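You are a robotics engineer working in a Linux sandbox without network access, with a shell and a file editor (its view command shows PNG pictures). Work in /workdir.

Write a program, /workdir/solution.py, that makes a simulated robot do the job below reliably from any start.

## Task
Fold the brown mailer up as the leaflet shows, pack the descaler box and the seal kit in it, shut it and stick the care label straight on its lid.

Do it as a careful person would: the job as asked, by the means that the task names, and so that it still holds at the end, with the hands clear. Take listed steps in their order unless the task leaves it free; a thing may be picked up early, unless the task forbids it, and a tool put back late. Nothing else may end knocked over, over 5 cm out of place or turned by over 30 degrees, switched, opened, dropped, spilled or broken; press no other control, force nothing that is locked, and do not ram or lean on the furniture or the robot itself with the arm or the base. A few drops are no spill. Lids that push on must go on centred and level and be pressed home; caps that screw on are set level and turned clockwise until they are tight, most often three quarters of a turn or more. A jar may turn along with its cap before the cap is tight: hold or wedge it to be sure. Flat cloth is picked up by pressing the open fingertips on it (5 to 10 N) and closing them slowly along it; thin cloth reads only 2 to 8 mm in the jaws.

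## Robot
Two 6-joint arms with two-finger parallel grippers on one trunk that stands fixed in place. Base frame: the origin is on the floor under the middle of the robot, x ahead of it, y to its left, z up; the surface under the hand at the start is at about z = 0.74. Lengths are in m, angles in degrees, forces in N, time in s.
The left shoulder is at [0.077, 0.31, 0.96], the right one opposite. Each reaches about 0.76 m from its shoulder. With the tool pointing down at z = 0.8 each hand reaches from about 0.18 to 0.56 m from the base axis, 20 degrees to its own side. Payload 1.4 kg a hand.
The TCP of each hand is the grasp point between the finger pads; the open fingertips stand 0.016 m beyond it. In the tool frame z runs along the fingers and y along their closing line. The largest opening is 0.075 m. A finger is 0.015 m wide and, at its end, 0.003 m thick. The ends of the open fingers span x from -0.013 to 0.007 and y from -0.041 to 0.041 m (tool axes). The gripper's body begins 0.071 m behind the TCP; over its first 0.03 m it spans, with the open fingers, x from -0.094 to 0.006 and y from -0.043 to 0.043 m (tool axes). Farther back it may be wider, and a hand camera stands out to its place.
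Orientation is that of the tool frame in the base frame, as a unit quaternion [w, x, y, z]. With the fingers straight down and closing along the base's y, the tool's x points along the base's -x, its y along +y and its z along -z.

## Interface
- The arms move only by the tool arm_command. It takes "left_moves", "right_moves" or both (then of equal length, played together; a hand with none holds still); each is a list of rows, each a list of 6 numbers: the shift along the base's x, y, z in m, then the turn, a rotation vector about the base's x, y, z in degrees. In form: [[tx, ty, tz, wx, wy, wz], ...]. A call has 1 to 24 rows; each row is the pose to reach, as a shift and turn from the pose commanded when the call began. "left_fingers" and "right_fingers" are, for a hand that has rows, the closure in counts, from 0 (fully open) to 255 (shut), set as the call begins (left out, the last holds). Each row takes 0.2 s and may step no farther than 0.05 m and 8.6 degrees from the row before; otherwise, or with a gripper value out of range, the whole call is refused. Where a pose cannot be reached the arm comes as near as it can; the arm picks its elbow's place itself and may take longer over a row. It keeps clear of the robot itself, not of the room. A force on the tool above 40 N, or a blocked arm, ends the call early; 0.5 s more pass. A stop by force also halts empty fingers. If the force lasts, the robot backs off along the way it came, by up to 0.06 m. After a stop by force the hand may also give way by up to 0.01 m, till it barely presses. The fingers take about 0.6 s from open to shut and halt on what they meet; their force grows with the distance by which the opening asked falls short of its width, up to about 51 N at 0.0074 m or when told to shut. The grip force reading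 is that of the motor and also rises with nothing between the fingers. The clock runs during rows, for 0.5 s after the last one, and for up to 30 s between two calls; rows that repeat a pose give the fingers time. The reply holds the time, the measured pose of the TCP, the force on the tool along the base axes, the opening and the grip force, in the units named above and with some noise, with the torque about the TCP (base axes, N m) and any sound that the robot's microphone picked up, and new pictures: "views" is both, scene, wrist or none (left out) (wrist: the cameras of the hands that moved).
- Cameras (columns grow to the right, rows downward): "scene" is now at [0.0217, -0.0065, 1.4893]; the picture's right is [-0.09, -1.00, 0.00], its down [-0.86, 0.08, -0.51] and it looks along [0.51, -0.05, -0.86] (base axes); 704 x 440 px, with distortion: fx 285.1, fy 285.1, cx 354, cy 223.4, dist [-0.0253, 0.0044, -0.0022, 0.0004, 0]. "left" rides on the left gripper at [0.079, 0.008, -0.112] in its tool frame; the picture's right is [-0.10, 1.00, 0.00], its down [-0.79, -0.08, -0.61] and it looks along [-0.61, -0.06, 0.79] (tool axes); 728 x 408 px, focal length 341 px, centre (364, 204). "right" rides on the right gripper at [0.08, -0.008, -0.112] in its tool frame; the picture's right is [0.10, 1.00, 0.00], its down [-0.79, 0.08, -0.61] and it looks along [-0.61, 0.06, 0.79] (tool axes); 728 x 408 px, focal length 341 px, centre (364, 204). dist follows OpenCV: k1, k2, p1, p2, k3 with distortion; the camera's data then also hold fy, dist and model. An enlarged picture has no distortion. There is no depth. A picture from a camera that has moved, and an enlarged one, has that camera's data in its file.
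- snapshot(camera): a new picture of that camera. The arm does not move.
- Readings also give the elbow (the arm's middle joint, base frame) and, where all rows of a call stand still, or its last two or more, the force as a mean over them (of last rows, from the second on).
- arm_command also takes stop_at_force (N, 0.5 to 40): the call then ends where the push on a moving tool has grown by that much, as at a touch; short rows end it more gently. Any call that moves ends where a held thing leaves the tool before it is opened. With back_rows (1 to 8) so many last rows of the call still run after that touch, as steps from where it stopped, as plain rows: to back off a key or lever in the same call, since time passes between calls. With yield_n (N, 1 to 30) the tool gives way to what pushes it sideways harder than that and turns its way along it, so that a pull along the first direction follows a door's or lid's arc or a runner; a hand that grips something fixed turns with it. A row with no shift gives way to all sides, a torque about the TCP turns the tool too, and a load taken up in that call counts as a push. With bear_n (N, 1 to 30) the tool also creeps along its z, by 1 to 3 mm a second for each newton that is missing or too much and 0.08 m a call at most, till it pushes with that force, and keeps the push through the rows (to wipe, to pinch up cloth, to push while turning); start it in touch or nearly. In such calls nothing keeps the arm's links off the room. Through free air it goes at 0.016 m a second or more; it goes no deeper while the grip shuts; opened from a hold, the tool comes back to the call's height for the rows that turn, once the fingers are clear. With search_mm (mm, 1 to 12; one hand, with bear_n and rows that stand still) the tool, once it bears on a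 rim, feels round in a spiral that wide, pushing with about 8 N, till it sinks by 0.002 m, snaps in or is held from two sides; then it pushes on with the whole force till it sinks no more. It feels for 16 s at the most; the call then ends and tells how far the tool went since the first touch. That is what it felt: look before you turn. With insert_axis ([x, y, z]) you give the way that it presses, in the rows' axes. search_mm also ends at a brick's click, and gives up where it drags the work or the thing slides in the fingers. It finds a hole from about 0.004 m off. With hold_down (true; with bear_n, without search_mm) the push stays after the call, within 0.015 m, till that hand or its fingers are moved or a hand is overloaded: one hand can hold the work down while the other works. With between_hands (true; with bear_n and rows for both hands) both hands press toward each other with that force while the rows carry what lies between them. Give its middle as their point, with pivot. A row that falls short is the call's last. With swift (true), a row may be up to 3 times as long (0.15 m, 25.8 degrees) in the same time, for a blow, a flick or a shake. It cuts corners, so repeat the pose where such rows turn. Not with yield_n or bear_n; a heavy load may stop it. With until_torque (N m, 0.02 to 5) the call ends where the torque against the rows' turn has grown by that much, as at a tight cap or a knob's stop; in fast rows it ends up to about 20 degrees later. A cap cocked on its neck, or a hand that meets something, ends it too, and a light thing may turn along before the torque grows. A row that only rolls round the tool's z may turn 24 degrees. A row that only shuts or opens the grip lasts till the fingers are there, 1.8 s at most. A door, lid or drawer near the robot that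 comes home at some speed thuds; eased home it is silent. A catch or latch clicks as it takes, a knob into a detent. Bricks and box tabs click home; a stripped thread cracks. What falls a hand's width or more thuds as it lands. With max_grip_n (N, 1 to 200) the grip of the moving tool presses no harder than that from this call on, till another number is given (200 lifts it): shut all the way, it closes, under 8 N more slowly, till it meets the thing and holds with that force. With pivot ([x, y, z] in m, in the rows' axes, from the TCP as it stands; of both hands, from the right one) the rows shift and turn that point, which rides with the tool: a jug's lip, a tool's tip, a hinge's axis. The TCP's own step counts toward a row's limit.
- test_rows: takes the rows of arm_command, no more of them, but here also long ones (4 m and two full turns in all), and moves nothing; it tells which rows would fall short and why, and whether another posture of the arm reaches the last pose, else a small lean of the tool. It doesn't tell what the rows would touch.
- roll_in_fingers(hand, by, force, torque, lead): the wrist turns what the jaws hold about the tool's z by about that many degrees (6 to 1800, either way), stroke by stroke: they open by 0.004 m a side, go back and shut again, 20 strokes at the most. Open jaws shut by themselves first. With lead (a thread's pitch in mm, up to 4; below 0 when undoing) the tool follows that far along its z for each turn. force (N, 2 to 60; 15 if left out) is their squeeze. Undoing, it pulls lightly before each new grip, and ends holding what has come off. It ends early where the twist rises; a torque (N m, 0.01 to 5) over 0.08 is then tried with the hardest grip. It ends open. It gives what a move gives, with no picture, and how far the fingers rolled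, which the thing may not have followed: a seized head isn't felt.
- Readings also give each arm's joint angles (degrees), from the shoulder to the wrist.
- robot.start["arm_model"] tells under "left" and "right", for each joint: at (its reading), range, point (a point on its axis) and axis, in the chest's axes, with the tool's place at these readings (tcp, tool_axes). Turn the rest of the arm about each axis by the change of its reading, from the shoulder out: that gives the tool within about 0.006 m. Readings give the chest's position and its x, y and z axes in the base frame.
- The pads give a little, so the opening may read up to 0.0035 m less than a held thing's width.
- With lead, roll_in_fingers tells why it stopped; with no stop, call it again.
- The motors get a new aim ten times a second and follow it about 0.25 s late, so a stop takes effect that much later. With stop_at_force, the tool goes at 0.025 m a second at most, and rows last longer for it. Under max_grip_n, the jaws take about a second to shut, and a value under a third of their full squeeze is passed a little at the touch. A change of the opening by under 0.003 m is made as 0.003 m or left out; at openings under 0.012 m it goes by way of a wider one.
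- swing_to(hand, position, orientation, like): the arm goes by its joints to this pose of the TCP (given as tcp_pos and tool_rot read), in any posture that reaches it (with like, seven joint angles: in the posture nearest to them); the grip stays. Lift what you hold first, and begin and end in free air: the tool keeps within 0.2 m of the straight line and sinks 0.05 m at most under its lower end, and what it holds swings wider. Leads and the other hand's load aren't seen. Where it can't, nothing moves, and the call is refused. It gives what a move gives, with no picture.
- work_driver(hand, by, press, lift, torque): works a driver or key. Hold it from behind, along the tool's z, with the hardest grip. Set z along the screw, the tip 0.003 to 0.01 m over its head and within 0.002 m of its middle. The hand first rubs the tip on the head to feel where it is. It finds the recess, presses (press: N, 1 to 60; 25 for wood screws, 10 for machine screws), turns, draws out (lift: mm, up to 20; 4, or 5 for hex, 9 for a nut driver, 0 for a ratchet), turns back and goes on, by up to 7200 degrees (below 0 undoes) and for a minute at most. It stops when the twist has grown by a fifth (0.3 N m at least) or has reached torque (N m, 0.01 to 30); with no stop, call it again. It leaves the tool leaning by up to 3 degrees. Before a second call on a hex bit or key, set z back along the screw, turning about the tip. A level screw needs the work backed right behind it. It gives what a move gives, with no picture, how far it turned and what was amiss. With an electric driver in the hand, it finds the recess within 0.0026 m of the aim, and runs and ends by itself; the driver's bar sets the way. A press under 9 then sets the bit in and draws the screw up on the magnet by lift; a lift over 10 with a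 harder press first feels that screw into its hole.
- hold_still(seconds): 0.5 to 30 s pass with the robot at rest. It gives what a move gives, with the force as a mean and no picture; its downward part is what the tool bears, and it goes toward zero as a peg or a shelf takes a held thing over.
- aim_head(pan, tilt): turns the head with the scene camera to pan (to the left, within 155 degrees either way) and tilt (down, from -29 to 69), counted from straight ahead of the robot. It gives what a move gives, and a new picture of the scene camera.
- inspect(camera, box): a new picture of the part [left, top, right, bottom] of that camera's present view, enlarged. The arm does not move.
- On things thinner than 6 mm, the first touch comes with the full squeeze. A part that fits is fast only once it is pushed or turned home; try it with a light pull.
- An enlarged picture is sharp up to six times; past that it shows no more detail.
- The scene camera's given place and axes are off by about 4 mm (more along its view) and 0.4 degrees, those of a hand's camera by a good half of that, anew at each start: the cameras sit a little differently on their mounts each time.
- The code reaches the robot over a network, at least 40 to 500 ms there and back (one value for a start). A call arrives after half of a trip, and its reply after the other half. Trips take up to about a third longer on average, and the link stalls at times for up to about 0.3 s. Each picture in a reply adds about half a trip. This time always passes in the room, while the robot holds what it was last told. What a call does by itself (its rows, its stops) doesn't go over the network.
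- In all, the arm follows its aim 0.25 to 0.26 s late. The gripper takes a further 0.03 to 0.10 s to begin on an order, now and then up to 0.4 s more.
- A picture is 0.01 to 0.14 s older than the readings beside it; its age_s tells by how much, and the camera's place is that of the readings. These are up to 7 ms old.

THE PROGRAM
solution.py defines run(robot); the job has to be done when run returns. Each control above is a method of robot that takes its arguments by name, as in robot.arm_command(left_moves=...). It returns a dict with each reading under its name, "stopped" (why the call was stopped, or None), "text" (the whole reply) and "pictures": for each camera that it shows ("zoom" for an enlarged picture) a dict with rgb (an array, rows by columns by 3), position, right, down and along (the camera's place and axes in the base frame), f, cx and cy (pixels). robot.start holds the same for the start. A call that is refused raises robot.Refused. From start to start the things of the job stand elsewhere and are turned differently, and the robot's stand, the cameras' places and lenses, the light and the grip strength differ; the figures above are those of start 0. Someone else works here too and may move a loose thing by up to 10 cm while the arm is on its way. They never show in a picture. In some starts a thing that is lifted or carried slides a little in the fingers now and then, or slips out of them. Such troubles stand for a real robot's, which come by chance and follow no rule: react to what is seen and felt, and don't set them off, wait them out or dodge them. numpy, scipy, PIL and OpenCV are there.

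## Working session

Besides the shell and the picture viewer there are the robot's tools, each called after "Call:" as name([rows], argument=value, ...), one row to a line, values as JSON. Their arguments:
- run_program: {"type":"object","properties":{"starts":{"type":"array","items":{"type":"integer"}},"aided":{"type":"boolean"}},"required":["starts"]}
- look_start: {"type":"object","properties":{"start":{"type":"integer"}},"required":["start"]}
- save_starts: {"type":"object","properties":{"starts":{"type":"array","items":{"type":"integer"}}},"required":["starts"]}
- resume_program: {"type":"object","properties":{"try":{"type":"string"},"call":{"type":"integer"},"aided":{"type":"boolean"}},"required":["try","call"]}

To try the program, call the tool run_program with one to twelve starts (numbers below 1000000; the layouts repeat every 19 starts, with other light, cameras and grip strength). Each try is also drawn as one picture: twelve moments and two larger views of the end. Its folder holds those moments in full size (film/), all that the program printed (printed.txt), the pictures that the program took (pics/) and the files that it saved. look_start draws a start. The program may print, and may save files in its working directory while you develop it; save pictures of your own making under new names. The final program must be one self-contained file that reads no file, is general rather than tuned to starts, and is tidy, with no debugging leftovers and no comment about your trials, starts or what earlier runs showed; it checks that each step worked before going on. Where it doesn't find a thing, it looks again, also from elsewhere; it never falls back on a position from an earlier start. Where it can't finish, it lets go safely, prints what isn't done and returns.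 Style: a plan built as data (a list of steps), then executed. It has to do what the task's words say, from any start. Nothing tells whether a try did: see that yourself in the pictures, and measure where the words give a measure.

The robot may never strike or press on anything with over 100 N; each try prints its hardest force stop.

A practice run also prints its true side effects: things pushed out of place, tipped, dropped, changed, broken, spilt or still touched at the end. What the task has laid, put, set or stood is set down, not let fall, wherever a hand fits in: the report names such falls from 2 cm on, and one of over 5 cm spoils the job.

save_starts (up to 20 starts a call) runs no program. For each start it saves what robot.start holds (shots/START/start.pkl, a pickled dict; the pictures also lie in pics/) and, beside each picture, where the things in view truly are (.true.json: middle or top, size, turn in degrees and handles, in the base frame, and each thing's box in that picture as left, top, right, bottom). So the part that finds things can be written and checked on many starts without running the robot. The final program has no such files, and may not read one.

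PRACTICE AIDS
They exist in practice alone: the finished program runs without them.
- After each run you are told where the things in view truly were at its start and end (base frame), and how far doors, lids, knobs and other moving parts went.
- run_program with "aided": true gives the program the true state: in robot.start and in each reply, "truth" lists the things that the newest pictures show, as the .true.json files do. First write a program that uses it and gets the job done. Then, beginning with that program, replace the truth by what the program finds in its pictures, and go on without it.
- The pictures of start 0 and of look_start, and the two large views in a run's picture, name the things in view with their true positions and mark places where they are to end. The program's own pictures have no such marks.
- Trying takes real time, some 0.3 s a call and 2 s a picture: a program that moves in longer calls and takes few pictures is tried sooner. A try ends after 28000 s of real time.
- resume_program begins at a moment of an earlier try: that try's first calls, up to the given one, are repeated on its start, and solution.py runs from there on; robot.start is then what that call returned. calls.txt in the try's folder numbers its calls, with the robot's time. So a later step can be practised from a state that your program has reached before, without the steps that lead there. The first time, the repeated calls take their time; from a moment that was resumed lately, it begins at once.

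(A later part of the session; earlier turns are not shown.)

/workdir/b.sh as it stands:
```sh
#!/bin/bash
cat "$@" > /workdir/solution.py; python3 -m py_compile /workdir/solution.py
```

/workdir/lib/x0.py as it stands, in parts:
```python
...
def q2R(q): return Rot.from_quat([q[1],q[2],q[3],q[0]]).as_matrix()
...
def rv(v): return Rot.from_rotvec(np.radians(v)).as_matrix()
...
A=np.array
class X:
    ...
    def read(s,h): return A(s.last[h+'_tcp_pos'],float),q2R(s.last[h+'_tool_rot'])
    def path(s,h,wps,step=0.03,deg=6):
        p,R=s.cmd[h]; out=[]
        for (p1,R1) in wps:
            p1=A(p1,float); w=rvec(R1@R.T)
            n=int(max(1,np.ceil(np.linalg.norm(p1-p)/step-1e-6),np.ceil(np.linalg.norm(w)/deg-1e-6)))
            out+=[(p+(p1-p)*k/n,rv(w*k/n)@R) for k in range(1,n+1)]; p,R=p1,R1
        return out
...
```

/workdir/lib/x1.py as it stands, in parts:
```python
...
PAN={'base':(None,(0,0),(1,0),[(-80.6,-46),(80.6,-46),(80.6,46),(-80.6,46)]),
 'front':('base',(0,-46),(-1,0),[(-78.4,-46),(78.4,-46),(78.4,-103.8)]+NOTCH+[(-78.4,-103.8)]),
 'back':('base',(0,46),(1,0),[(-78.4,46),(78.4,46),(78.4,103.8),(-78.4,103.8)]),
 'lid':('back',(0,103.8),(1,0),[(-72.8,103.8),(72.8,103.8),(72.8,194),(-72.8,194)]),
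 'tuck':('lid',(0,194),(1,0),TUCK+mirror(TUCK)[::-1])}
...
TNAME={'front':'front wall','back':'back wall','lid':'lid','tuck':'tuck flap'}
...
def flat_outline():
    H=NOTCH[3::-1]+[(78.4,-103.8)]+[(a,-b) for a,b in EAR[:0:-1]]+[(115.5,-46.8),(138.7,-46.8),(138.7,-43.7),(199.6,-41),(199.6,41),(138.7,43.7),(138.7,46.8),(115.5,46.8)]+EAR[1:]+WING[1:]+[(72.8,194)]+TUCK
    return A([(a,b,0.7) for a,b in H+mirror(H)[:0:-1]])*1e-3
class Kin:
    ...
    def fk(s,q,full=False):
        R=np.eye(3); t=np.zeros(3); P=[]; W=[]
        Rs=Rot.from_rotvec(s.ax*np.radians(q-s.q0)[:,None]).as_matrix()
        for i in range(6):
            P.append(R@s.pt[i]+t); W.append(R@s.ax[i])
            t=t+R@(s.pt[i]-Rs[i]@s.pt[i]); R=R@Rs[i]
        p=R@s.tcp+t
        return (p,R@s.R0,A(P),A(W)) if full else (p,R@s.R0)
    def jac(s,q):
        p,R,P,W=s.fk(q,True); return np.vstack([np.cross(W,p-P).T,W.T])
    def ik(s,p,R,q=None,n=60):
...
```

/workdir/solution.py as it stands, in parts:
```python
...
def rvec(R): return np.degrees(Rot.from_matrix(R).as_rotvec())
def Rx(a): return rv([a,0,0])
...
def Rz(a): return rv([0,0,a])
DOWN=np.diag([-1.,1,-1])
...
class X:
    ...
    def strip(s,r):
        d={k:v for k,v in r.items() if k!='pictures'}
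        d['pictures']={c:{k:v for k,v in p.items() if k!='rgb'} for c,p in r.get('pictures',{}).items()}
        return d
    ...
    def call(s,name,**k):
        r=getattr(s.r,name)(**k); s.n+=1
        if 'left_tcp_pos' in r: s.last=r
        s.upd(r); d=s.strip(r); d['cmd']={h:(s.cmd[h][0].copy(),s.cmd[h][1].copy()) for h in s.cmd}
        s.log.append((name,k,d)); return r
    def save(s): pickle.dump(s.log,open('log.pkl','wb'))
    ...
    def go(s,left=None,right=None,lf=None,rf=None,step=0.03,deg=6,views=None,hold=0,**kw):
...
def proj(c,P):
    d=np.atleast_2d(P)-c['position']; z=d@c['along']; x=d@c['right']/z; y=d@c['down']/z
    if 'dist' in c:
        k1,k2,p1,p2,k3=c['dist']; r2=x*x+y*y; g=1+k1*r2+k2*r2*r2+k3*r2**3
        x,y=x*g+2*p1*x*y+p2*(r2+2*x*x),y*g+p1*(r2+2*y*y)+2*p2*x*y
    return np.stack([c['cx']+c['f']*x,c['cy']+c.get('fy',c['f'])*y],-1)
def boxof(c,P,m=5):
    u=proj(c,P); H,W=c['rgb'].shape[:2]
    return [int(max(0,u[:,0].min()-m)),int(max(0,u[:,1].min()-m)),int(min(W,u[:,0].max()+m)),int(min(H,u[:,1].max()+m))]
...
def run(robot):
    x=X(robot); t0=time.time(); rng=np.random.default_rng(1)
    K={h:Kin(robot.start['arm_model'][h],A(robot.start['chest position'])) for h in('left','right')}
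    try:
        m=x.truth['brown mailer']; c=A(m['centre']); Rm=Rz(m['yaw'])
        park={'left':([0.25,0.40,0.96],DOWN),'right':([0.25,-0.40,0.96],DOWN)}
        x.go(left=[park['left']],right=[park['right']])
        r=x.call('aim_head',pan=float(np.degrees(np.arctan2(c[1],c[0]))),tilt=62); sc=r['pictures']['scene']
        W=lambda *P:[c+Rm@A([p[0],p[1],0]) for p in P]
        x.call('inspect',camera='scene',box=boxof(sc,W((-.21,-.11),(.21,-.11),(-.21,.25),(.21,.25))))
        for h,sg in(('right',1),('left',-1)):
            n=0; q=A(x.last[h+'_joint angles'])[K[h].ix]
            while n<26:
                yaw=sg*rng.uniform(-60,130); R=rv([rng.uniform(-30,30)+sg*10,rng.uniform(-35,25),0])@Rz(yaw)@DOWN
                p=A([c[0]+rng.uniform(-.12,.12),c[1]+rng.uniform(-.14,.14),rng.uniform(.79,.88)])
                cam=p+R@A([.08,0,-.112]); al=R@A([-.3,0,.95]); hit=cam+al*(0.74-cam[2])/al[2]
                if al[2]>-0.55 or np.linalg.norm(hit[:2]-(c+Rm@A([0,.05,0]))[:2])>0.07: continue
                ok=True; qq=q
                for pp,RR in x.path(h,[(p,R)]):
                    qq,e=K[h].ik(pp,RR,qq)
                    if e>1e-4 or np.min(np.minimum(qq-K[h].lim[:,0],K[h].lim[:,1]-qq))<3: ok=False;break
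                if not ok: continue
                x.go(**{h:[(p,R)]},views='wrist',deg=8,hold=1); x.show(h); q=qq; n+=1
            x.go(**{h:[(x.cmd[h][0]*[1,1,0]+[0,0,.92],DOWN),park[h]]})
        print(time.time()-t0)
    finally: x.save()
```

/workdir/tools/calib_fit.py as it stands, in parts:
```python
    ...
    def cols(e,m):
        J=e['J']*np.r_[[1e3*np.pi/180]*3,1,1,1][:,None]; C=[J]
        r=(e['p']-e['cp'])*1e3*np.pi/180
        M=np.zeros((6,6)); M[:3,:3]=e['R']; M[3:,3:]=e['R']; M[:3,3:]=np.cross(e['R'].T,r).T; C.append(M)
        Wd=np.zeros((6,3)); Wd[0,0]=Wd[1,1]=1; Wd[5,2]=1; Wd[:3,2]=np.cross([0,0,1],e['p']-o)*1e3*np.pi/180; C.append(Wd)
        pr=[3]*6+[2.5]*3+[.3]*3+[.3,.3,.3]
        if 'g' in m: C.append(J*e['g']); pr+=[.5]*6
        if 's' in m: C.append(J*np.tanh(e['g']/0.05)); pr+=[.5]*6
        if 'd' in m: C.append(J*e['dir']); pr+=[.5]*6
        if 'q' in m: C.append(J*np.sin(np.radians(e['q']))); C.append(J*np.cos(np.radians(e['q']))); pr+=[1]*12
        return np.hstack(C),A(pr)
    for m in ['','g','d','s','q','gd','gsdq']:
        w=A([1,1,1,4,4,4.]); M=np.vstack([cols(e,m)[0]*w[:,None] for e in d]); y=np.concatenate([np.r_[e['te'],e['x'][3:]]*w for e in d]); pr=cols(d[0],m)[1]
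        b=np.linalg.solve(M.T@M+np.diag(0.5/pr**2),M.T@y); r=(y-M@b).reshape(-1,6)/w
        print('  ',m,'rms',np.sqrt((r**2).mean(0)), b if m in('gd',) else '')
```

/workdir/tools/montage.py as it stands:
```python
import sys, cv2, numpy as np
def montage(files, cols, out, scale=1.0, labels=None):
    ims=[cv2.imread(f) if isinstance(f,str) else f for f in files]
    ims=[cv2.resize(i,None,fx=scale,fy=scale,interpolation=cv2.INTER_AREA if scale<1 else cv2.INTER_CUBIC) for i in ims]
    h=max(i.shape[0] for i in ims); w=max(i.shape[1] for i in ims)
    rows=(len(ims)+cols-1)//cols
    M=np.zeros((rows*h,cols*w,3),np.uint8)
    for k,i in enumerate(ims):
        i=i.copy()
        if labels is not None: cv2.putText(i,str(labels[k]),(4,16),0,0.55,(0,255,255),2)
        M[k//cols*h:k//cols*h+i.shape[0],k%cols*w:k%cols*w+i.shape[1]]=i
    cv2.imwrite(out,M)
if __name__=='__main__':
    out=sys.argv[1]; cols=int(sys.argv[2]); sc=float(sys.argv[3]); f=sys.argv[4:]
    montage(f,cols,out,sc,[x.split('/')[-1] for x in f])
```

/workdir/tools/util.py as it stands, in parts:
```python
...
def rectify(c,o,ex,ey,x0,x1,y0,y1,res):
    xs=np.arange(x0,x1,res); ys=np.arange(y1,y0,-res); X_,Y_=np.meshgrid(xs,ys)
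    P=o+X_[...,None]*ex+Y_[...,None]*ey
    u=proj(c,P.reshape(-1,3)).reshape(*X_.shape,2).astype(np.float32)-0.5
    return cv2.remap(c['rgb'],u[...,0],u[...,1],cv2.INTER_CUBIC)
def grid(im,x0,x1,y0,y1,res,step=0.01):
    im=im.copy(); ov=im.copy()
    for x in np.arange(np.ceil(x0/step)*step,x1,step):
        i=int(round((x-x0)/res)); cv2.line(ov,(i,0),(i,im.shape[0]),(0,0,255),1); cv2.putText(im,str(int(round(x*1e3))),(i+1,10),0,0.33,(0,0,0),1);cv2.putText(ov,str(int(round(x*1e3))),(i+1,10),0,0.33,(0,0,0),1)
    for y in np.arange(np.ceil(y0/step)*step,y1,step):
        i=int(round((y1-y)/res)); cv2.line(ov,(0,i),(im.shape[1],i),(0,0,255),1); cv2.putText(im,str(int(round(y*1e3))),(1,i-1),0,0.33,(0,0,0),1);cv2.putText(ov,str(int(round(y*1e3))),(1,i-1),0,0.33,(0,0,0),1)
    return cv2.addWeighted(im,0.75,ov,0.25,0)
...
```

```bash
cd /workdir; cat >> tools/calib_fit.py <<'E'
    if h=='left':
        for e,rr in zip(d,r): print('     ',rr,e['sd'],e['q'],round(e['p'][2],3))
E
python3 tools/calib_fit.py | grep -v rms | head -28 | cut -c1-170
```

```text
runs/004_start2 left 26 fk err [0.55 0.51 0.54]
  raw mean [-8.55 -7.17 -1.91 -2.75 -1.97  3.04] sd [2.55 1.63 3.22 1.06 0.8  0.3 ]
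      [-0.84  0.38  0.53 -0.15 -0.32  0.21] [0.31 0.85 0.28 0.11 0.07 0.07] [51.  44.6 68.8 61.3 89.9 69.4] 0.865
      [-0.79  0.38  0.45  0.07  0.04 -0.08] [0.37 0.75 0.36 0.11 0.09 0.08] [49.3 35.1 91.3 37.  92.4 83.3] 0.845
      [-0.35 -1.11 -2.86  0.11 -0.36  0.38] [0.42 1.16 0.57 0.23 0.08 0.04] [ 71.1  51.4  68.5  59.1 125.8 -53.7] 0.866
      [-0.28  1.82  1.05  0.05 -0.23  0.36] [0.59 1.16 0.63 0.12 0.11 0.13] [ 61.9  33.9  83.5  58.7 111.3 113.7] 0.878
      [-2.01 -1.99 -0.37  0.18 -0.04 -0.32] [1.04 0.87 1.06 0.22 0.15 0.13] [ 64.   33.5  90.   27.6 100.6 -41.3] 0.876
      [-0.38  0.31  0.16  0.01 -0.18 -0.16] [0.55 0.65 0.26 0.12 0.13 0.05] [33.4 51.8 72.3 44.6 61.5 75.7] 0.838
      [-0.1  -0.58  1.64 -0.12 -0.16  0.06] [0.37 0.83 0.39 0.13 0.11 0.1 ] [39.8 46.4 77.5 40.4 85.6 71.3] 0.824
      [ 1.01  1.13 -0.5   0.27  0.06  0.01] [1.8  0.74 0.82 0.17 0.17 0.27] [ 45.5  49.3  71.4  42.5  61.3 -16.1] 0.83
      [-1.18 -0.27  1.25  0.15 -0.13  0.27] [0.38 0.75 0.32 0.1  0.06 0.08] [51.8 36.8 82.8 45.8 94.3 33.3] 0.86
      [-0.02 -0.02  0.33  0.14  0.06 -0.35] [0.25 0.64 0.54 0.1  0.09 0.07] [ 43.6  16.8 128.    1.7  75.8  76.8] 0.854
      [ 0.61 -0.21  1.76  0.07  0.25 -0.34] [0.55 0.58 0.38 0.1  0.11 0.05] [ 31.8  22.7 114.5  19.9  63.8  93.4] 0.878
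      [-0.26 -0.49 -0.44 -0.13 -0.09  0.07] [0.32 0.82 0.38 0.12 0.09 0.09] [49.  39.  82.  40.9 95.6 68.8] 0.854
      [ 1.32 -0.17  3.23 -0.03 -0.05 -0.03] [0.48 0.28 0.47 0.08 0.06 0.06] [ 32.1  40.7  76.1  45.8  64.9 -31.7] 0.869
      [-2.59  3.17  0.51 -0.4  -0.47  0.03] [1.26 0.88 0.3  0.12 0.14 0.17] [ 44.   59.7  42.1  69.6  67.7 -62.7] 0.858
      [ 1.    1.17 -0.4  -0.11 -0.17  0.08] [1.02 0.68 0.49 0.13 0.13 0.13] [ 55.2  50.6  72.1  44.4  94.3 -45.6] 0.807
      [ 0.75 -0.01  0.36  0.11 -0.08 -0.13] [1.14 0.74 0.66 0.16 0.13 0.15] [ 52.2  39.5  83.5  32.8  86.9 -35. ] 0.845
      [ 0.93  1.17 -3.23 -0.21 -0.2   0.14] [0.32 0.76 0.24 0.08 0.05 0.12] [ 61.   51.8  72.9  48.3 119.1  74.4] 0.793
      [ 0.39 -0.49  1.81  0.16  0.2  -0.01] [0.49 0.34 0.44 0.07 0.05 0.08] [ 37.8  16.8 124.2   6.2  67.3  -9.7] 0.843
      [ 0.58 -0.92 -1.79  0.29  0.28 -0.12] [1.05 0.73 0.97 0.18 0.12 0.15] [ 58.   28.4 102.5  19.3  82.8 -33.5] 0.849
      [-1.71  0.33  1.97 -0.18 -0.49  0.23] [0.46 0.63 0.25 0.11 0.09 0.06] [42.8 53.3 58.6 71.1 87.1 95.2] 0.844
      [ 0.   -0.52 -4.12  0.25 -0.19  0.39] [0.73 0.9  1.22 0.22 0.16 0.11] [ 74.6  42.9  83.1  34.9 114.4 -42.2] 0.845
      [-1.51  0.47 -1.02  0.22  0.   -0.26] [0.7  1.02 0.68 0.12 0.13 0.13] [ 58.8  27.6  99.3  30.6 113.1 102.9] 0.873
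      [ 0.63  0.4   0.05  0.22  0.04 -0.21] [0.83 1.22 1.01 0.16 0.1  0.15] [ 63.   15.6 123.9   4.6 103.3 -24.9] 0.856
      [-0.39  1.86 -1.01 -0.21 -0.41  0.2 ] [0.61 0.4  0.27 0.08 0.07 0.09] [ 48.9  57.5  56.2  53.1  84.2 -21.9] 0.815
      [ 0.06  0.44  0.54 -0.3  -0.26  0.07] [0.19 0.6  0.25 0.09 0.07 0.08] [ 45.9  51.8  70.4  45.9 106.4  60.9] 0.8
      [ 0.95 -1.82 -0.93 -0.18 -0.23 -0.24] [0.57 0.72 0.52 0.12 0.07 0.14] [48.4 43.4 86.6 18.9 83.8 14.7] 0.815
```

```bash
cd /workdir; python3 - <<'E'
import re
s=open('tools/calib_fit.py').read()
s=s.replace("        if 'g' in m:","""        if 'b' in m:
            B=np.zeros((6,6)); B[:3,:3]=np.eye(3); B[3:,3:]=np.eye(3); B[:3,3:]=np.cross(np.eye(3),(e['p']-K.pt[1])*1e3*np.pi/180).T; C.append(B); pr+=[5]*3+[1]*3
        if 'l' in m:
            _,_,P,W=K.fk(e['q'],True); B=np.zeros((6,4))
            for j in range(4): v=P[j+2]-P[j+1]; B[:3,j]=v/np.linalg.norm(v)
            C.append(B); pr+=[5]*4
        if 'f' in m:
            B=np.zeros((6,1)); al=e['cR'][:,2]; B[:3,0]=al*(e['cp'][2]-.74)/-al[2]*10; C.append(B); pr+=[1]
        if 'g' in m:""")
s=s.replace("['','g','d','s','q','gd','gsdq']","['','b','l','f','bd','bdg']").replace("m in('gd',)","m in('bd',)").replace("if h=='left':","if 0:")
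open('tools/calib_fit.py','w').write(s)
E
python3 tools/calib_fit.py
```

```text
runs/004_start2 left 26 fk err [0.55 0.51 0.54]
  raw mean [-8.55 -7.17 -1.91 -2.75 -1.97  3.04] sd [2.55 1.63 3.22 1.06 0.8  0.3 ]
    rms [1.78 2.02 2.04 0.17 0.22 0.25] 
   b rms [1.1  1.1  0.56 0.11 0.09 0.17] 
   l rms [1.1  0.95 1.66 0.14 0.15 0.25] 
   f rms [1.77 1.98 2.08 0.17 0.22 0.25] 
   bd rms [0.78 0.87 0.46 0.1  0.09 0.15] [  0.48   0.44   0.35  -4.09  -0.04   3.54  -0.14   0.12   3.31   0.25   0.12  -0.05  -0.06   0.02   0.3  -15.88   5.91   1.78   0.58  -0.95   0.07  -0.14  -0.01  -0.02  -0.02  -0.02  -0.01]
   bdg rms [0.71 0.8  0.4  0.1  0.09 0.12] 
runs/004_start2 right 25 fk err [0.58 0.44 0.53]
  raw mean [ 0.26  1.31 -2.35 -1.58 -2.16  2.22] sd [2.23 1.5  1.74 0.51 0.42 0.42]
    rms [0.51 0.76 0.63 0.15 0.16 0.18] 
   b rms [0.52 0.76 0.38 0.14 0.15 0.16] 
   l rms [0.51 0.72 0.5  0.15 0.16 0.18] 
   f rms [0.5  0.77 0.62 0.15 0.16 0.18] 
   bd rms [0.46 0.48 0.35 0.12 0.13 0.13] [ 0.53  0.01  0.48 -1.57  1.63 -2.37  0.02 -1.33  2.22 -0.04  0.04  0.02 -0.01  0.01 -0.11 -4.08  3.6   1.12 -0.18 -0.32 -0.03 -0.12 -0.04 -0.02 -0.05 -0.08 -0.06]
   bdg rms [0.3  0.44 0.27 0.1  0.08 0.12] 
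runs/004_start16 left 24 fk err [0.61 0.53 0.6 ]
  raw mean [-0.37 -1.24 -1.21 -0.26 -0.07  1.19] sd [2.14 1.27 1.91 0.41 0.32 0.09]
    rms [0.96 0.81 1.59 0.16 0.13 0.11] 
   b rms [0.87 0.79 0.59 0.11 0.09 0.13] 
   l rms [0.94 0.72 1.52 0.14 0.12 0.12] 
   f rms [0.94 0.85 1.56 0.15 0.13 0.11] 
   bd rms [0.68 0.63 0.55 0.09 0.06 0.13] [ 0.11  0.54 -0.15 -0.73 -0.39  1.74 -2.69 -0.77 -0.37  0.02 -0.    0.   -0.01  0.01  0.   -1.82  2.22  1.53  0.72 -0.66 -0.03 -0.09 -0.01  0.   -0.02 -0.1  -0.03]
   bdg rms [0.59 0.57 0.52 0.08 0.06 0.12] 
runs/004_start16 right 25 fk err [0.71 0.46 0.49]
  raw mean [-0.16 -2.8   0.64  0.85  1.9  -3.68] sd [2.94 2.62 2.42 0.5  0.78 0.36]
    rms [1.04 1.14 0.65 0.12 0.19 0.17] 
   b rms [0.6  0.95 0.47 0.11 0.17 0.15] 
   l rms [0.74 1.11 0.63 0.11 0.18 0.17] 
   f rms [1.02 1.12 0.64 0.12 0.19 0.17] 
   bd rms [0.54 0.53 0.37 0.09 0.16 0.11] [-0.61  0.27  0.64  0.85 -1.13  3.63 -0.64  2.8  -1.88  0.24 -0.22 -0.04  0.02 -0.01  0.09  4.92 -2.04 -0.17 -0.24 -0.46 -0.01 -0.15 -0.04 -0.01 -0.05 -0.09 -0.07]
   bdg rms [0.33 0.5  0.31 0.08 0.1  0.09] 
```

```bash
cd /workdir; cat > scratch/t.py <<'E'
import sys; sys.path.insert(0,'tools')
from util import *
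np.set_printoptions(precision=2)
for run in ['runs/004_start2','runs/004_start16']:
    log=pickle.load(open(run+'/log.pkl','rb')); st=log[0][2]
    for h in('left','right'):
        K=Kin(st['arm_model'][h],A(st['chest position'])); E=[];Dq=[];Q=[]
        for i,(n,k,r) in enumerate(log):
            if n!='arm_command' or h+'_moves' not in k: continue
            if 'out of reach' in r['text']: break
            mv=A(k[h+'_moves']); pc,Rc=r['cmd'][h]; q=A(r[h+'_joint angles'])[K.ix]
            if len(mv)<5: continue
            qc,_=K.ik(pc,Rc,q); qr,_=K.ik(A(r[h+'_tcp_pos']),q2R(r[h+'_tool_rot']),q)
            qp,_=K.ik(pc-mv[-1,:3]+mv[-5,:3],rv(mv[-5,3:])@rv(mv[-1,3:]).T@Rc,q)
            E.append(qr-qc); Dq.append(qc-qp); Q.append(q)
        E=A(E);Dq=A(Dq)
        print(run,h)
        for j in range(6):
            a=E[Dq[:,j]>1,j]; b=E[Dq[:,j]<-1,j]
            print('  j',j+1,'fwd %.2f sd %.2f  back %.2f sd %.2f'%(a.mean(),a.std(),b.mean(),b.std()))
E
python3 scratch/t.py
```

```text
runs/004_start2 left
  j 1 fwd -0.16 sd 0.06  back 0.14 sd 0.10
  j 2 fwd -0.35 sd 0.18  back 0.36 sd 0.22
  j 3 fwd -0.13 sd 0.29  back 0.11 sd 0.30
  j 4 fwd -0.18 sd 0.27  back 0.31 sd 0.21
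  j 5 fwd -0.22 sd 0.20  back 0.21 sd 0.16
  j 6 fwd -0.14 sd 0.10  back 0.31 sd 0.13
runs/004_start2 right
  j 1 fwd -0.16 sd 0.07  back 0.05 sd 0.08
  j 2 fwd -0.43 sd 0.13  back 0.36 sd 0.16
  j 3 fwd -0.24 sd 0.12  back 0.29 sd 0.25
  j 4 fwd -0.38 sd 0.20  back 0.36 sd 0.21
  j 5 fwd -0.21 sd 0.13  back 0.23 sd 0.15
  j 6 fwd -0.22 sd 0.11  back 0.26 sd 0.19
runs/004_start16 left
  j 1 fwd -0.06 sd 0.11  back -0.04 sd 0.16
  j 2 fwd -0.42 sd 0.32  back 0.46 sd 0.19
  j 3 fwd -0.13 sd 0.19  back 0.25 sd 0.71
  j 4 fwd -0.18 sd 0.47  back 0.04 sd 0.23
  j 5 fwd -0.29 sd 0.15  back 0.19 sd 0.20
  j 6 fwd -0.13 sd 0.08  back 0.26 sd 0.16
runs/004_start16 right
  j 1 fwd -0.17 sd 0.09  back 0.11 sd 0.18
  j 2 fwd -0.37 sd 0.42  back 0.44 sd 0.17
  j 3 fwd -0.20 sd 0.19  back 0.28 sd 0.68
  j 4 fwd -0.34 sd 0.53  back 0.22 sd 0.22
  j 5 fwd -0.25 sd 0.17  back 0.10 sd 0.12
  j 6 fwd -0.07 sd 0.21  back 0.10 sd 0.18
```

```bash
cd /workdir
cat > lib/x2.py <<'E'
from scipy.optimize import least_squares
from scipy.ndimage import map_coordinates
ZT=0.74
def cardness(rgb):
    f=cv2.GaussianBlur(rgb.astype(np.float32),(0,0),0.7)+8
    return np.log(f[...,0]/f[...,1])*0.6+np.log(f[...,0]/f[...,2])*0.4, f.mean(2)
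def samples(P,step=0.003):
    S=[];T=[]
    for a,b in zip(P,np.roll(P,-1,0)):
        L=np.linalg.norm(b-a)
        if L<0.006: continue
        n=max(1,int(L/step))
        for k in range(n): S.append(a+(b-a)*(k+.5)/n); T.append((b-a)/L)
    return A(S),A(T)
def movecam(c,x):
    d=dict(c); R=rv(x[3:6]); d['position']=c['position']+x[:3]*1e-3
    for k in('right','down','along'): d[k]=R@c[k]
    return d
def fitflat(c,view,x,prior,ranges):
    """view(x)->(camera, origin, rotation)"""
    S0,T0=samples(flat_outline()); N0=np.cross(T0,[0,0,1]); x0=x.copy()
    cn,br=cardness(c['rgb'])
    def pr(x,P):
        d,o,Rm=view(x); return proj(d,P@Rm.T+o)
    for rg in ranges:
        u=pr(x,S0); t=pr(x,S0+T0*1e-3)-u; t/=np.linalg.norm(t,axis=1)[:,None]; n=np.c_[t[:,1],-t[:,0]]
        n*=np.sign(((pr(x,S0+N0*1e-3)-u)*n).sum(1))[:,None]
        k=np.arange(-rg-3,rg+3.1,0.5); Q=u[:,None]+n[:,None]*k[None,:,None]-0.5
        v=map_coordinates(cn,[Q[...,1],Q[...,0]],order=1,cval=np.nan); b=map_coordinates(br,[Q[...,1],Q[...,0]],order=1,cval=np.nan)
        g=v[:,:-8]-v[:,8:]; g[(np.minimum(b[:,:-8],b[:,8:])<70)|~np.isfinite(g)]=0
        d,o,Rm=view(x)
        i=g.argmax(1); gm=g.max(1); ok=(gm>0.12)&((S0@Rm.T+o-d['position'])@d['along']>0.02)
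        wg=np.clip(g-0.6*gm[:,None],0,None)*(np.abs(np.arange(g.shape[1])[None]-i[:,None])<8); off=(wg*k[4:-4]).sum(1)/(wg.sum(1)+1e-9)
        tg=u+n*off[:,None]
        if ok.sum()<30: return None
        f=lambda x:np.r_[((pr(x,S0[ok])-tg[ok])*n[ok]).sum(1),(x-x0)/prior]
        r=least_squares(f,x,loss='cauchy',f_scale=max(0.5,rg/6)); x=r.x
    res=r.fun[:-len(x)]
    return x,int((np.abs(res)<1).sum()),r.jac.T@r.jac
BAND=A([.14,.4,.24,.33,.22,.18])
class Arm:
    PRIOR=A([.7,.7,.7,2,2,2.5]+[6,6,4,.6,.6,.6]+[2,2,2,.22,.22,.22]+[.06,.08,.35])
    def __init__(s,h,start):
        s.h=h; s.K=Kin(start['arm_model'][h],A(start['chest position'])); s.th=np.zeros(len(s.PRIOR)); s.obs=[]
        s.q=s.K.q0.copy(); s.dir=np.zeros(6); s.bias=np.zeros(6); s.goal=None
    def grav(s,q):
        p,R,P,W=s.K.fk(q,True)
        com=A([(P[1]+P[2])/2,(P[2]+P[3])/2,(P[3]+P[4])/2,P[5],P[5]+R[:,2]*0.05]); m=A([1.47,.98,.47,.4,.6])
        return A([np.cross(com[j-1:]-P[j],[0,0,-9.81])@W[j]@m[j-1:] for j in(1,2,3)])
    def fk(s,q,th=None,g=None):
        th=s.th if th is None else th; q=q+th[:6]; q[1:4]+=th[18:21]*(s.grav(q) if g is None else g)
        p,R=s.K.fk(q); B=rv(th[9:12]); o=s.K.pt[1]
        return o+th[6:9]*1e-3+B@(p-o),B@R
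    def jq(s,r):
        return s.K.ik(A(r[s.h+'_tcp_pos']),q2R(r[s.h+'_tool_rot']),A(r[s.h+'_joint angles'])[s.K.ix],n=3)[0]
    def pose(s,r): return s.fk(s.jq(r))
    def ik(s,p,R,q):
        for _ in range(3):
            pn,Rn=s.K.fk(q); pt,Rt=s.fk(q)
            q,e=s.K.ik(pn+p-pt,R@Rt.T@Rn,q)
        return q,e
    def camera(s,c,r,th=None,q=None,g=None):
        th=s.th if th is None else th; q=s.jq(r) if q is None else q
        p0,R0=A(r[s.h+'_tcp_pos']),s.K.fk(q)[1]; p,R=s.fk(q,th,g); d=dict(c)
        d['position']=p+R@(R0.T@(c['position']-p0)+th[12:15]*1e-3); M=R@rv(th[15:18])@R0.T
        for k in('right','down','along'): d[k]=M@c[k]
        return d
    def see(s,r,o,Rm):
        c=r['pictures'][s.h]; c0=s.camera(c,r)
        fit=fitflat(c,lambda x:(movecam(c0,x),o,Rm),np.zeros(6),A([20,20,20,4,4,4.]),(40,25,12,6,4,3) if len(s.obs)<3 else (15,8,4,3))
        if fit is None or fit[1]<140: print('  cal: bad view'); return None
        x,n,I=fit; d=movecam(c0,x); del d['rgb']
        lever=(s.pose(r)[0]-d['position'])*1e3*np.pi/180; G=np.eye(6); G[:3,3:]=-np.cross(np.eye(3),lever).T
        C=np.linalg.inv(I)*1.0+G@np.diag(A([.5,.5,.4,.12,.12,.12])**2)@G.T
        q=s.jq(r)
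        s.obs.append(({k:v for k,v in c.items() if k!='rgb'},{s.h+'_tcp_pos':r[s.h+'_tcp_pos']},q,s.grav(q),d,np.linalg.inv(np.linalg.cholesky(C))))
        s.solve(); return (x[:3]+np.cross(x[3:],lever)).round(1),x[3:].round(2),n
    def solve(s):
        ax=lambda c:A([c['right'],c['down'],c['along']]).T
        def f(th):
            out=[(th-s.MEAN)/s.PRIOR]
            for c,r,q,g,d,W in s.obs:
                e=s.camera(c,r,th,q,g); M=ax(e)@ax(d).T
                out.append(W@np.r_[(e['position']-d['position'])*1e3,np.degrees(A([M[2,1]-M[1,2],M[0,2]-M[2,0],M[1,0]-M[0,1]])/2)])
            return np.concatenate(out)
        s.th=least_squares(f,s.th,loss='soft_l1',f_scale=2,max_nfev=6).x
    MEAN=A([0]*18+[.05,.08,.35])
TIP=A([-0.003,0,0.016])
class W(X):
    def __init__(s,robot):
        X.__init__(s,robot); s.arm={h:Arm(h,robot.start) for h in('left','right')}; s.scx=np.zeros(6); s.o=None
        for h,a in s.arm.items(): a.goal=a.pose(s.last)
    def dump(s,name='state'):
        pickle.dump({k:v for k,v in s.__dict__.items() if k not in('r','last','log','arm')}|{'arm':{h:{k:v for k,v in a.__dict__.items() if k!='K'}|{'Kd':a.K.__dict__} for h,a in s.arm.items()}},open(f'{name}_{s.n}.pkl','wb'))
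    @classmethod
    def load(cls,robot,f):
        s=cls.__new__(cls); d=pickle.load(open('/workdir/runs/'+f,'rb')); arms=d.pop('arm'); s.__dict__.update(d); s.r=robot; s.last=robot.start; s.log=[('start',{},s.strip(robot.start))]; s.arm={}
        for h,v in arms.items():
            a=Arm.__new__(Arm); a.K=Kin.__new__(Kin); a.K.__dict__.update(v.pop('Kd')); a.__dict__.update(v); s.arm[h]=a
        return s
    def tip(s,h):
        p,R=s.arm[h].pose(s.last); return p+R@TIP,R
    def B(s,u,v,z): return s.o*[1,1,0]+s.Rm@A([u,v,z])*1e-3+[0,0,ZT]
    def toB(s,p): return (p-s.o*[1,1,0]-[0,0,ZT])@s.Rm*1e3
    def plan(s,h,wps,step,deg):
        a=s.arm[h]; p,R=a.goal; p=p+R@TIP; out=[]
        for (p1,R1) in wps:
            p1=A(p1,float); R1=R if R1 is None else R1; w=rvec(R1@R.T)
            n=int(max(1,np.ceil(np.linalg.norm(p1-p)/step-1e-6),np.ceil(np.linalg.norm(w)/deg-1e-6)))
            out+=[(p+(p1-p)*k/n,rv(w*k/n)@R) for k in range(1,n+1)]; p,R=p1,R1
        return [(p-R@TIP,R) for p,R in out]
    def mv(s,left=None,right=None,lf=None,rf=None,step=0.025,deg=5,views=None,hold=0,**kw):
        P={h:s.plan(h,w,step,deg) for h,w in(('left',left),('right',right)) if w is not None}
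        C={}
        for h,path in P.items():
            a=s.arm[h]; C[h]=[]
            for p,R in path:
                q,e=a.ik(p,R,a.q)
                if e>2e-3: print('  IK fail',h,p,q,e)
                a.dir=np.clip(a.dir+(q-a.q)/0.15,-1,1); a.q=q
                C[h].append(a.K.fk(np.clip(q+a.dir*BAND+a.bias,a.K.lim[:,0]+.1,a.K.lim[:,1]-.1)))
            a.goal=path[-1]
        r=s.go(left=C.get('left'),right=C.get('right'),lf=lf,rf=rf,step=0.049,deg=8.5,views=views,hold=hold,**kw)
        if r['stopped']:
            for h in P: s.arm[h].goal=s.arm[h].pose(s.last); s.arm[h].q=s.arm[h].jq(s.last)
        return r
    def rep(s,tag='',hs=('left','right')):
        out=f'#{s.n} {tag}'
        for h in hs:
            p,R=s.tip(h); g,Rg=s.arm[h].goal
            out+=f' | {h[0]} {np.round(s.toB(p),1)} e{np.round((p-g-Rg@TIP)@s.Rm*1e3,1)} F{np.round(A(s.last[h+"_wrist_force"])@s.Rm,1)} w{s.last[h+"_grip_width"]*1e3:.1f}'
        print(out)
    def zoom(s,P=None,m=5):
        if P is None: P=[s.B(u,v,z) for u in(-200,200) for v in(-105,250) for z in(0,)]+[s.B(0,50,200)]
        s.truth={}
        r=s.call('inspect',camera='scene',box=boxof(s.sc,P,m)); return movecam(r['pictures']['zoom'],s.scx)
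    def angs(s,pr=True):
        a={n:s.truth['brown mailer '+t]['now'] for n,t in TNAME.items() if 'brown mailer '+t in s.truth}; m=s.truth.get('brown mailer',{})
        if pr: print('    ang',' '.join(f'{k}={v:.0f}' for k,v in a.items() if abs(v)>0.6),'| at',m.get('centre'),m.get('yaw'),m.get('tilt'))
        return a
    def locate(s,first=False):
        c=s.zoom([s.B(u,v,0) for u in(-205,205) for v in(-110,110)]+[s.B(u,250,0) for u in(-125,125)],m=10); o,Rm=s.o,s.Rm
        view=lambda x:(movecam(c,x[3:]),o+[x[0]*1e-3,x[1]*1e-3,0],Rz(x[2])@Rm)
        k=1 if first else 1e-3
        x,n,I=fitflat(c,view,np.zeros(9),A([50,50,10]+list(k*A([3,3,4,.3,.3,.3]))),(30,15,8,4,3))
        _,s.o,s.Rm=view(x)
        if first: s.scx=x[3:]
        print('locate',s.o,np.degrees(np.arctan2(s.Rm[1,0],s.Rm[0,0])).round(2),n,x[3:].round(2))
PARK={'left':([0.27,0.40,0.93],DOWN),'right':([0.27,-0.40,0.93],DOWN)}
def tool(yaw,tx=0,ty=0): return rv([tx,ty,0])@Rz(yaw)@DOWN
def calibrate(x):
    m=x.truth['brown mailer']; c=A(m['centre']); x.o=c*[1,1,0]+[0,0,0.7408]; x.Rm=Rz(m['yaw'])
    x.mv(left=[PARK['left']],right=[PARK['right']])
    r=x.call('aim_head',pan=float(np.degrees(np.arctan2(c[1],c[0])))/2,tilt=62); x.sc=r['pictures']['scene']
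    x.locate(True); mid=x.B(0,45,0)
    for h,sg in(('right',1),('left',-1)):
        for yaw,tx,ty,d in[(0,15,-10,.12),(-30,30,0,.09),(20,0,-25,.08),(60,35,5,.10),(100,10,-25,.09),(130,25,10,.1),(80,-15,0,.09),(30,-10,15,.1)]:
            R=tool(sg*yaw,sg*tx,ty); al=R@A([-.35,0,.94]); cam=mid-al*(d+.12)/-al[2]; p=cam-R@A([.08,0,-.128])
            q,e=x.arm[h].ik(p-R@TIP,R,x.arm[h].q)
            if e>1e-4 or p[2]<0.78: print('skip',h,yaw,p); continue
            r=x.mv(**{h:[(p,R)]},views='wrist',deg=7,step=.035,hold=1); print(h,yaw,x.arm[h].see(r,x.o,x.Rm),end=''); x.rep(hs=[h])
        print(x.arm[h].th.round(2))
        x.mv(**{h:[(x.tip(h)[0]*[1,1,0]+[0,0,.88],None),PARK[h]]})
E
cat > exp/e3.py <<'E'
def run(robot):
    x=W(robot); t0=time.time()
    try:
        calibrate(x); x.dump(); print(time.time()-t0)
        # finger geometry, seen from the left camera
        Rl=Rx(-62)@Rz(-90)@DOWN
        x.mv(left=[([0.36,0.16,0.83],Rl)],right=[([0.36,-0.06,0.86],DOWN)],lf=0,rf=0)
        for yaw,f in((0,255),(90,255),(90,0)):
            r=x.mv(right=[([0.36,-0.04,0.85],Rz(yaw)@DOWN)],left=[([0.36,0.10,0.83],Rl)],rf=f,hold=4,views='wrist')
            c=x.arm['left'].camera(r['pictures']['left'],r); p,R=x.arm['right'].pose(r)
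            z=x.call('inspect',camera='left',box=boxof(c,[p+R@A([a,b,d]) for a in(-.06,.02) for b in(-.04,.04) for d in(-.08,.02)]))
            pickle.dump((x.arm['left'].camera(z['pictures']['zoom'],r),p,R),open(f'fing_{yaw}_{f}.pkl','wb'))
    finally: x.save()
E
./b.sh lib/x[012].py exp/e3.py
```

```text
(no output)
```

Call:
run_program(starts=[14], aided=true)

```text
start 14: the program ran to its end; ended at 67 s after 26 calls; force stops 0; side effects: none; picture: runs/005_start14/film.png
truly, at the start (base frame, m): brown mailer middle [0.319, -0.082, 0.741], turned -91.0 degrees; descaler box middle [0.352, 0.183, 0.757], turned -109.0 degrees; brown mailer inside top [0.323, -0.082, 0.742], turned -91.0 degrees; seal kit middle [0.433, 0.159, 0.757], turned -104.0 degrees; care label middle [0.389, -0.513, 0.815], turned -55.0 degrees; brown mailer right inner wall middle [0.316, -0.253, 0.741], turned to -0.0 degrees (shut 90.0, open 0.0); brown mailer right wall top middle [0.316, -0.223, 0.741], turned to -0.0 degrees (shut 90.0, open 0.0); brown mailer right outer wall middle [0.317, -0.192, 0.741], turned to -0.0 degrees (shut 90.0, open 0.0); brown mailer right front ear middle [0.244, -0.178, 0.741], turned to -0.0 degrees (shut 90.0, open 0.0); brown mailer right back ear middle [0.39, -0.181, 0.741], turned to 0.0 degrees (shut 90.0, open 0.0); trim ring middle [0.481, 0.39, 0.758], turned -90.0 degrees; trim ring middle [0.481, 0.32, 0.758], turned -90.0 degrees; brown mailer right lid wing middle [0.467, -0.178, 0.741], turned to 0.0 degrees (shut 90.0, open 0.0); brown mailer front wall middle [0.245, -0.08, 0.741], turned to 0.0 degrees (shut 90.0, open 0.0); brown mailer back wall middle [0.394, -0.083, 0.741], turned to -0.0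 degrees (shut 90.0, open 0.0); panel dial middle [0.529, 0.39, 0.756], turned -90.0 degrees
truly, at the end (base frame, m): brown mailer middle [0.319, -0.082, 0.741], turned -91.0 degrees; descaler box middle [0.352, 0.183, 0.757], turned -109.0 degrees; brown mailer inside top [0.323, -0.082, 0.742], turned -91.0 degrees; seal kit middle [0.433, 0.159, 0.757], turned -104.0 degrees; care label middle [0.389, -0.513, 0.815], turned -55.0 degrees; brown mailer left inner wall middle [0.323, 0.09, 0.741], turned to -0.0 degrees (shut 90.0, open 0.0); care set board middle [0.392, 0.171, 0.744], turned -107.0 degrees; brown mailer left wall top middle [0.322, 0.06, 0.741], turned to -0.0 degrees (shut 90.0, open 0.0); brown mailer left outer wall middle [0.321, 0.028, 0.741], turned to -0.0 degrees (shut 90.0, open 0.0); brown mailer back wall middle [0.394, -0.083, 0.741], turned to -0.0 degrees (shut 90.0, open 0.0); brown mailer left back ear middle [0.394, 0.015, 0.741], turned to 0.0 degrees (shut 90.0, open 0.0); brown mailer lid middle [0.468, -0.085, 0.741], turned to -0.0 degrees (shut 90.0, open 0.0); brown mailer front wall middle [0.245, -0.08, 0.741], turned to 0.0 degrees (shut 90.0, open 0.0); brown mailer left lid wing middle [0.47, 0.009, 0.741], turned to 0.0 degrees (shut 90.0, open 0.0); brown mailer left front ear middle [0.248, 0.018, 0.741], turned to -0.0 degrees (shut 90.0, open 0.0); brown mailer right back ear middle [0.39, -0.181, 0.741], turned to 0.0 degrees (shut 90.0, open 0.0)
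truly, parts that move: brown mailer right inner wall turns from 90 (shut) to 0 (open) degrees: -0 at the start, -0 to -0 on the way, -0 at the end; brown mailer right wall top turns from 90 (shut) to 0 (open) degrees: -0 at the start, -0 to -0 on the way, -0 at the end; brown mailer right outer wall turns from 90 (shut) to 0 (open) degrees: -0 at the start, -0 to -0 on the way, -0 at the end; brown mailer right front ear turns from 90 (shut) to 0 (open) degrees: -0 at the start, -0 to -0 on the way, -0 at the end; brown mailer right back ear turns from 90 (shut) to 0 (open) degrees: 0 at the start, 0 to 0 on the way, 0 at the end; brown mailer right lid wing turns from 90 (shut) to 0 (open) degrees: 0 at the start, 0 to 0 on the way, 0 at the end; brown mailer front wall turns from 90 (shut) to 0 (open) degrees: 0 at the start, 0 to 0 on the way, 0 at the end; brown mailer back wall turns from 90 (shut) to 0 (open) degrees: -0 at the start, -0 to -0 on the way, -0 at the end
locate [ 0.3203 -0.0828  0.7408] -91.11 448 [-0.    0.   -2.06 -0.1   0.23  0.  ]
right 0 (array([ 4.8, -4.1, -4.6]), array([-2.35, -0.29,  1.93]), 245)#4  | r [ 40.7   4.9 125.9] e[ 3.6  4.1 -6.1] F[ 0.9  0.2 -0.1] w75.0
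right -30 (array([0. , 3.5, 2.1]), array([-0.25,  0.02,  0.41]), 196)#5  | r [42.4 46.4 81.9] e[-2.4  1.9  2.7] F[-0.3 -2.6  0.3] w75.0
right 20 (array([ 0. ,  0.3, -1.5]), array([-0.34,  0.16,  0.02]), 291)#6  | r [ 10.3 -30.  115.2] e[ 2.7 -2.3 -0.6] F[-0.9  1.   0.3] w75.0
right 60 (array([-2.7,  5.8,  3.7]), array([0.33, 0.39, 0.18]), 318)#7  | r [155.7  34.5 155.3] e[ 0.1 -6.6  3.2] F[-0.8  1.9  0.8] w75.0
right 100 (array([-0.9, -2. , -0.3]), array([0.09, 0.15, 0.03]), 209)#8  | r [ 33.7  -4.2 102.5] e[ 2.1 -2.7 -0.8] F[-0.3  0.5  0.3] w75.0
right 130 (array([ 1.3,  0.8, -0.2]), array([0.11, 0.05, 0.25]), 264)#9  | r [ 92.6  93.7 139.1] e[-0.6 -1.5 -1.2] F[-0.1 -4.1 -1.1] w75.0
right 80 (array([ 0.3, -0.8,  0.6]), array([ 0.25, -0.03,  0.01]), 166)#10  | r [-23.6  44.5  68. ] e[ 0.5 -1.1  2. ] F[ 1.6 -1.1 -0.5] w75.0
skip right 30 [ 0.388  -0.0688  0.8136]
[ 0.24 -0.18  0.65  0.62  1.23 -2.15  8.15  2.16  0.97 -0.08 -0.63  0.18 -2.81  0.45  3.22 -0.03 -0.18 -0.02  0.02  0.07  0.44]
left 0 (array([ 6.9,  3.5, -8.4]), array([ 2.21, -0.42,  0.29]), 224)#12  | l [-39.5   6.8 124.3] e[-4.1  7.5 -7.8] F[-1.  -1.8  0.1] w75.0
left -30 (array([-3. , -4.5, -1.9]), array([ 0.93, -0.33, -1.07]), 164)#13  | l [-42.3  41.4  76.7] e[ 2.4 -1.4 -2.4] F[0.1 1.4 1.5] w75.0
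left 20 (array([2.7, 0.5, 1.3]), array([ 0.02,  0.16, -0.09]), 275)#14  | l [ -4.1 -27.4 118. ] e[0.7 0.5 2.2] F[-1.  -0.7 -0.1] w75.0
left 60 (array([-4. , -5.9,  4.3]), array([ 0.11,  0.57, -0.19]), 319)#15  | l [-156.2   30.   152.5] e[-0.8 -5.1  0.4] F[-1.2 -3.7 -1. ] w75.0
left 100 (array([-0.1,  0.5, -0.3]), array([ 0.05,  0.03, -0.05]), 196)#16  | l [-29.4  -4.1 102.6] e[ 0.3 -1.5 -0.6] F[-1.3 -0.4  0. ] w75.0
left 130 (array([ 1. , -0.3,  0.7]), array([ 0.02,  0.11, -0.11]), 260)#17  | l [-95.3  91.5 139.6] e[-0.3 -0.  -0.7] F[-1.  -1.5  0.1] w75.0
skip left 80 [ 0.3663 -0.1078  0.806 ]
skip left 30 [ 0.388  -0.0987  0.8136]
[ 0.2  -0.3   0.1   0.67  1.23  0.13  3.83 -2.61  0.75  0.61 -0.49 -0.14 -4.67  1.12  3.87  0.14  0.02 -0.03  0.05  0.06  0.4 ]
24.03685235977173
```

```bash
cd /workdir; R=$(ls -d runs/* | tail -1); ls $R; cat $R/printed.txt
```

```text
calls.txt
film
film.png
fing_0_255.pkl
fing_90_0.pkl
fing_90_255.pkl
log.pkl
pics
printed.txt
solution.py
state_19.pkl
locate [ 0.3203 -0.0828  0.7408] -91.11 448 [-0.    0.   -2.06 -0.1   0.23  0.  ]
right 0 (array([ 4.8, -4.1, -4.6]), array([-2.35, -0.29,  1.93]), 245)#4  | r [ 40.7   4.9 125.9] e[ 3.6  4.1 -6.1] F[ 0.9  0.2 -0.1] w75.0
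right -30 (array([0. , 3.5, 2.1]), array([-0.25,  0.02,  0.41]), 196)#5  | r [42.4 46.4 81.9] e[-2.4  1.9  2.7] F[-0.3 -2.6  0.3] w75.0
right 20 (array([ 0. ,  0.3, -1.5]), array([-0.34,  0.16,  0.02]), 291)#6  | r [ 10.3 -30.  115.2] e[ 2.7 -2.3 -0.6] F[-0.9  1.   0.3] w75.0
right 60 (array([-2.7,  5.8,  3.7]), array([0.33, 0.39, 0.18]), 318)#7  | r [155.7  34.5 155.3] e[ 0.1 -6.6  3.2] F[-0.8  1.9  0.8] w75.0
right 100 (array([-0.9, -2. , -0.3]), array([0.09, 0.15, 0.03]), 209)#8  | r [ 33.7  -4.2 102.5] e[ 2.1 -2.7 -0.8] F[-0.3  0.5  0.3] w75.0
right 130 (array([ 1.3,  0.8, -0.2]), array([0.11, 0.05, 0.25]), 264)#9  | r [ 92.6  93.7 139.1] e[-0.6 -1.5 -1.2] F[-0.1 -4.1 -1.1] w75.0
right 80 (array([ 0.3, -0.8,  0.6]), array([ 0.25, -0.03,  0.01]), 166)#10  | r [-23.6  44.5  68. ] e[ 0.5 -1.1  2. ] F[ 1.6 -1.1 -0.5] w75.0
skip right 30 [ 0.388  -0.0688  0.8136]
[ 0.24 -0.18  0.65  0.62  1.23 -2.15  8.15  2.16  0.97 -0.08 -0.63  0.18 -2.81  0.45  3.22 -0.03 -0.18 -0.02  0.02  0.07  0.44]
left 0 (array([ 6.9,  3.5, -8.4]), array([ 2.21, -0.42,  0.29]), 224)#12  | l [-39.5   6.8 124.3] e[-4.1  7.5 -7.8] F[-1.  -1.8  0.1] w75.0
left -30 (array([-3. , -4.5, -1.9]), array([ 0.93, -0.33, -1.07]), 164)#13  | l [-42.3  41.4  76.7] e[ 2.4 -1.4 -2.4] F[0.1 1.4 1.5] w75.0
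left 20 (array([2.7, 0.5, 1.3]), array([ 0.02,  0.16, -0.09]), 275)#14  | l [ -4.1 -27.4 118. ] e[0.7 0.5 2.2] F[-1.  -0.7 -0.1] w75.0
left 60 (array([-4. , -5.9,  4.3]), array([ 0.11,  0.57, -0.19]), 319)#15  | l [-156.2   30.   152.5] e[-0.8 -5.1  0.4] F[-1.2 -3.7 -1. ] w75.0
left 100 (array([-0.1,  0.5, -0.3]), array([ 0.05,  0.03, -0.05]), 196)#16  | l [-29.4  -4.1 102.6] e[ 0.3 -1.5 -0.6] F[-1.3 -0.4  0. ] w75.0
left 130 (array([ 1. , -0.3,  0.7]), array([ 0.02,  0.11, -0.11]), 260)#17  | l [-95.3  91.5 139.6] e[-0.3 -0.  -0.7] F[-1.  -1.5  0.1] w75.0
skip left 80 [ 0.3663 -0.1078  0.806 ]
skip left 30 [ 0.388  -0.0987  0.8136]
[ 0.2  -0.3   0.1   0.67  1.23  0.13  3.83 -2.61  0.75  0.61 -0.49 -0.14 -4.67  1.12  3.87  0.14  0.02 -0.03  0.05  0.06  0.4 ]
24.03685235977173
```

```bash
cd /workdir; python3 - <<'E'
import sys; sys.path.insert(0,'tools')
from util import *
R_='runs/005_start14/'
ims=[]
for n,ax,off in(('fing_0_255',0,0),('fing_90_255',1,0.0),('fing_90_0',1,0.0)):
    c,p,R=pickle.load(open(R_+n+'.pkl','rb')); c['rgb']=(255*(c['rgb']/255.)**0.55).astype(np.uint8)
    print(n,(c['position']-p)@R)
    box=(-.075,.045,-.10,.025) if ax==0 else (-.075,.075,-.10,.025); res=0.00022
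    ims.append(grid(rectify(c,p,R[:,ax],R[:,2],*box,res),*box,res)[:,:,::-1])
cv2.imwrite('scratch/a.png',np.hstack(ims))
E
```

```text
fing_0_255 [-0.0135  0.2816  0.0463]
fing_90_255 [-0.2875 -0.0087  0.0452]
fing_90_0 [-0.2873 -0.011   0.0458]
```

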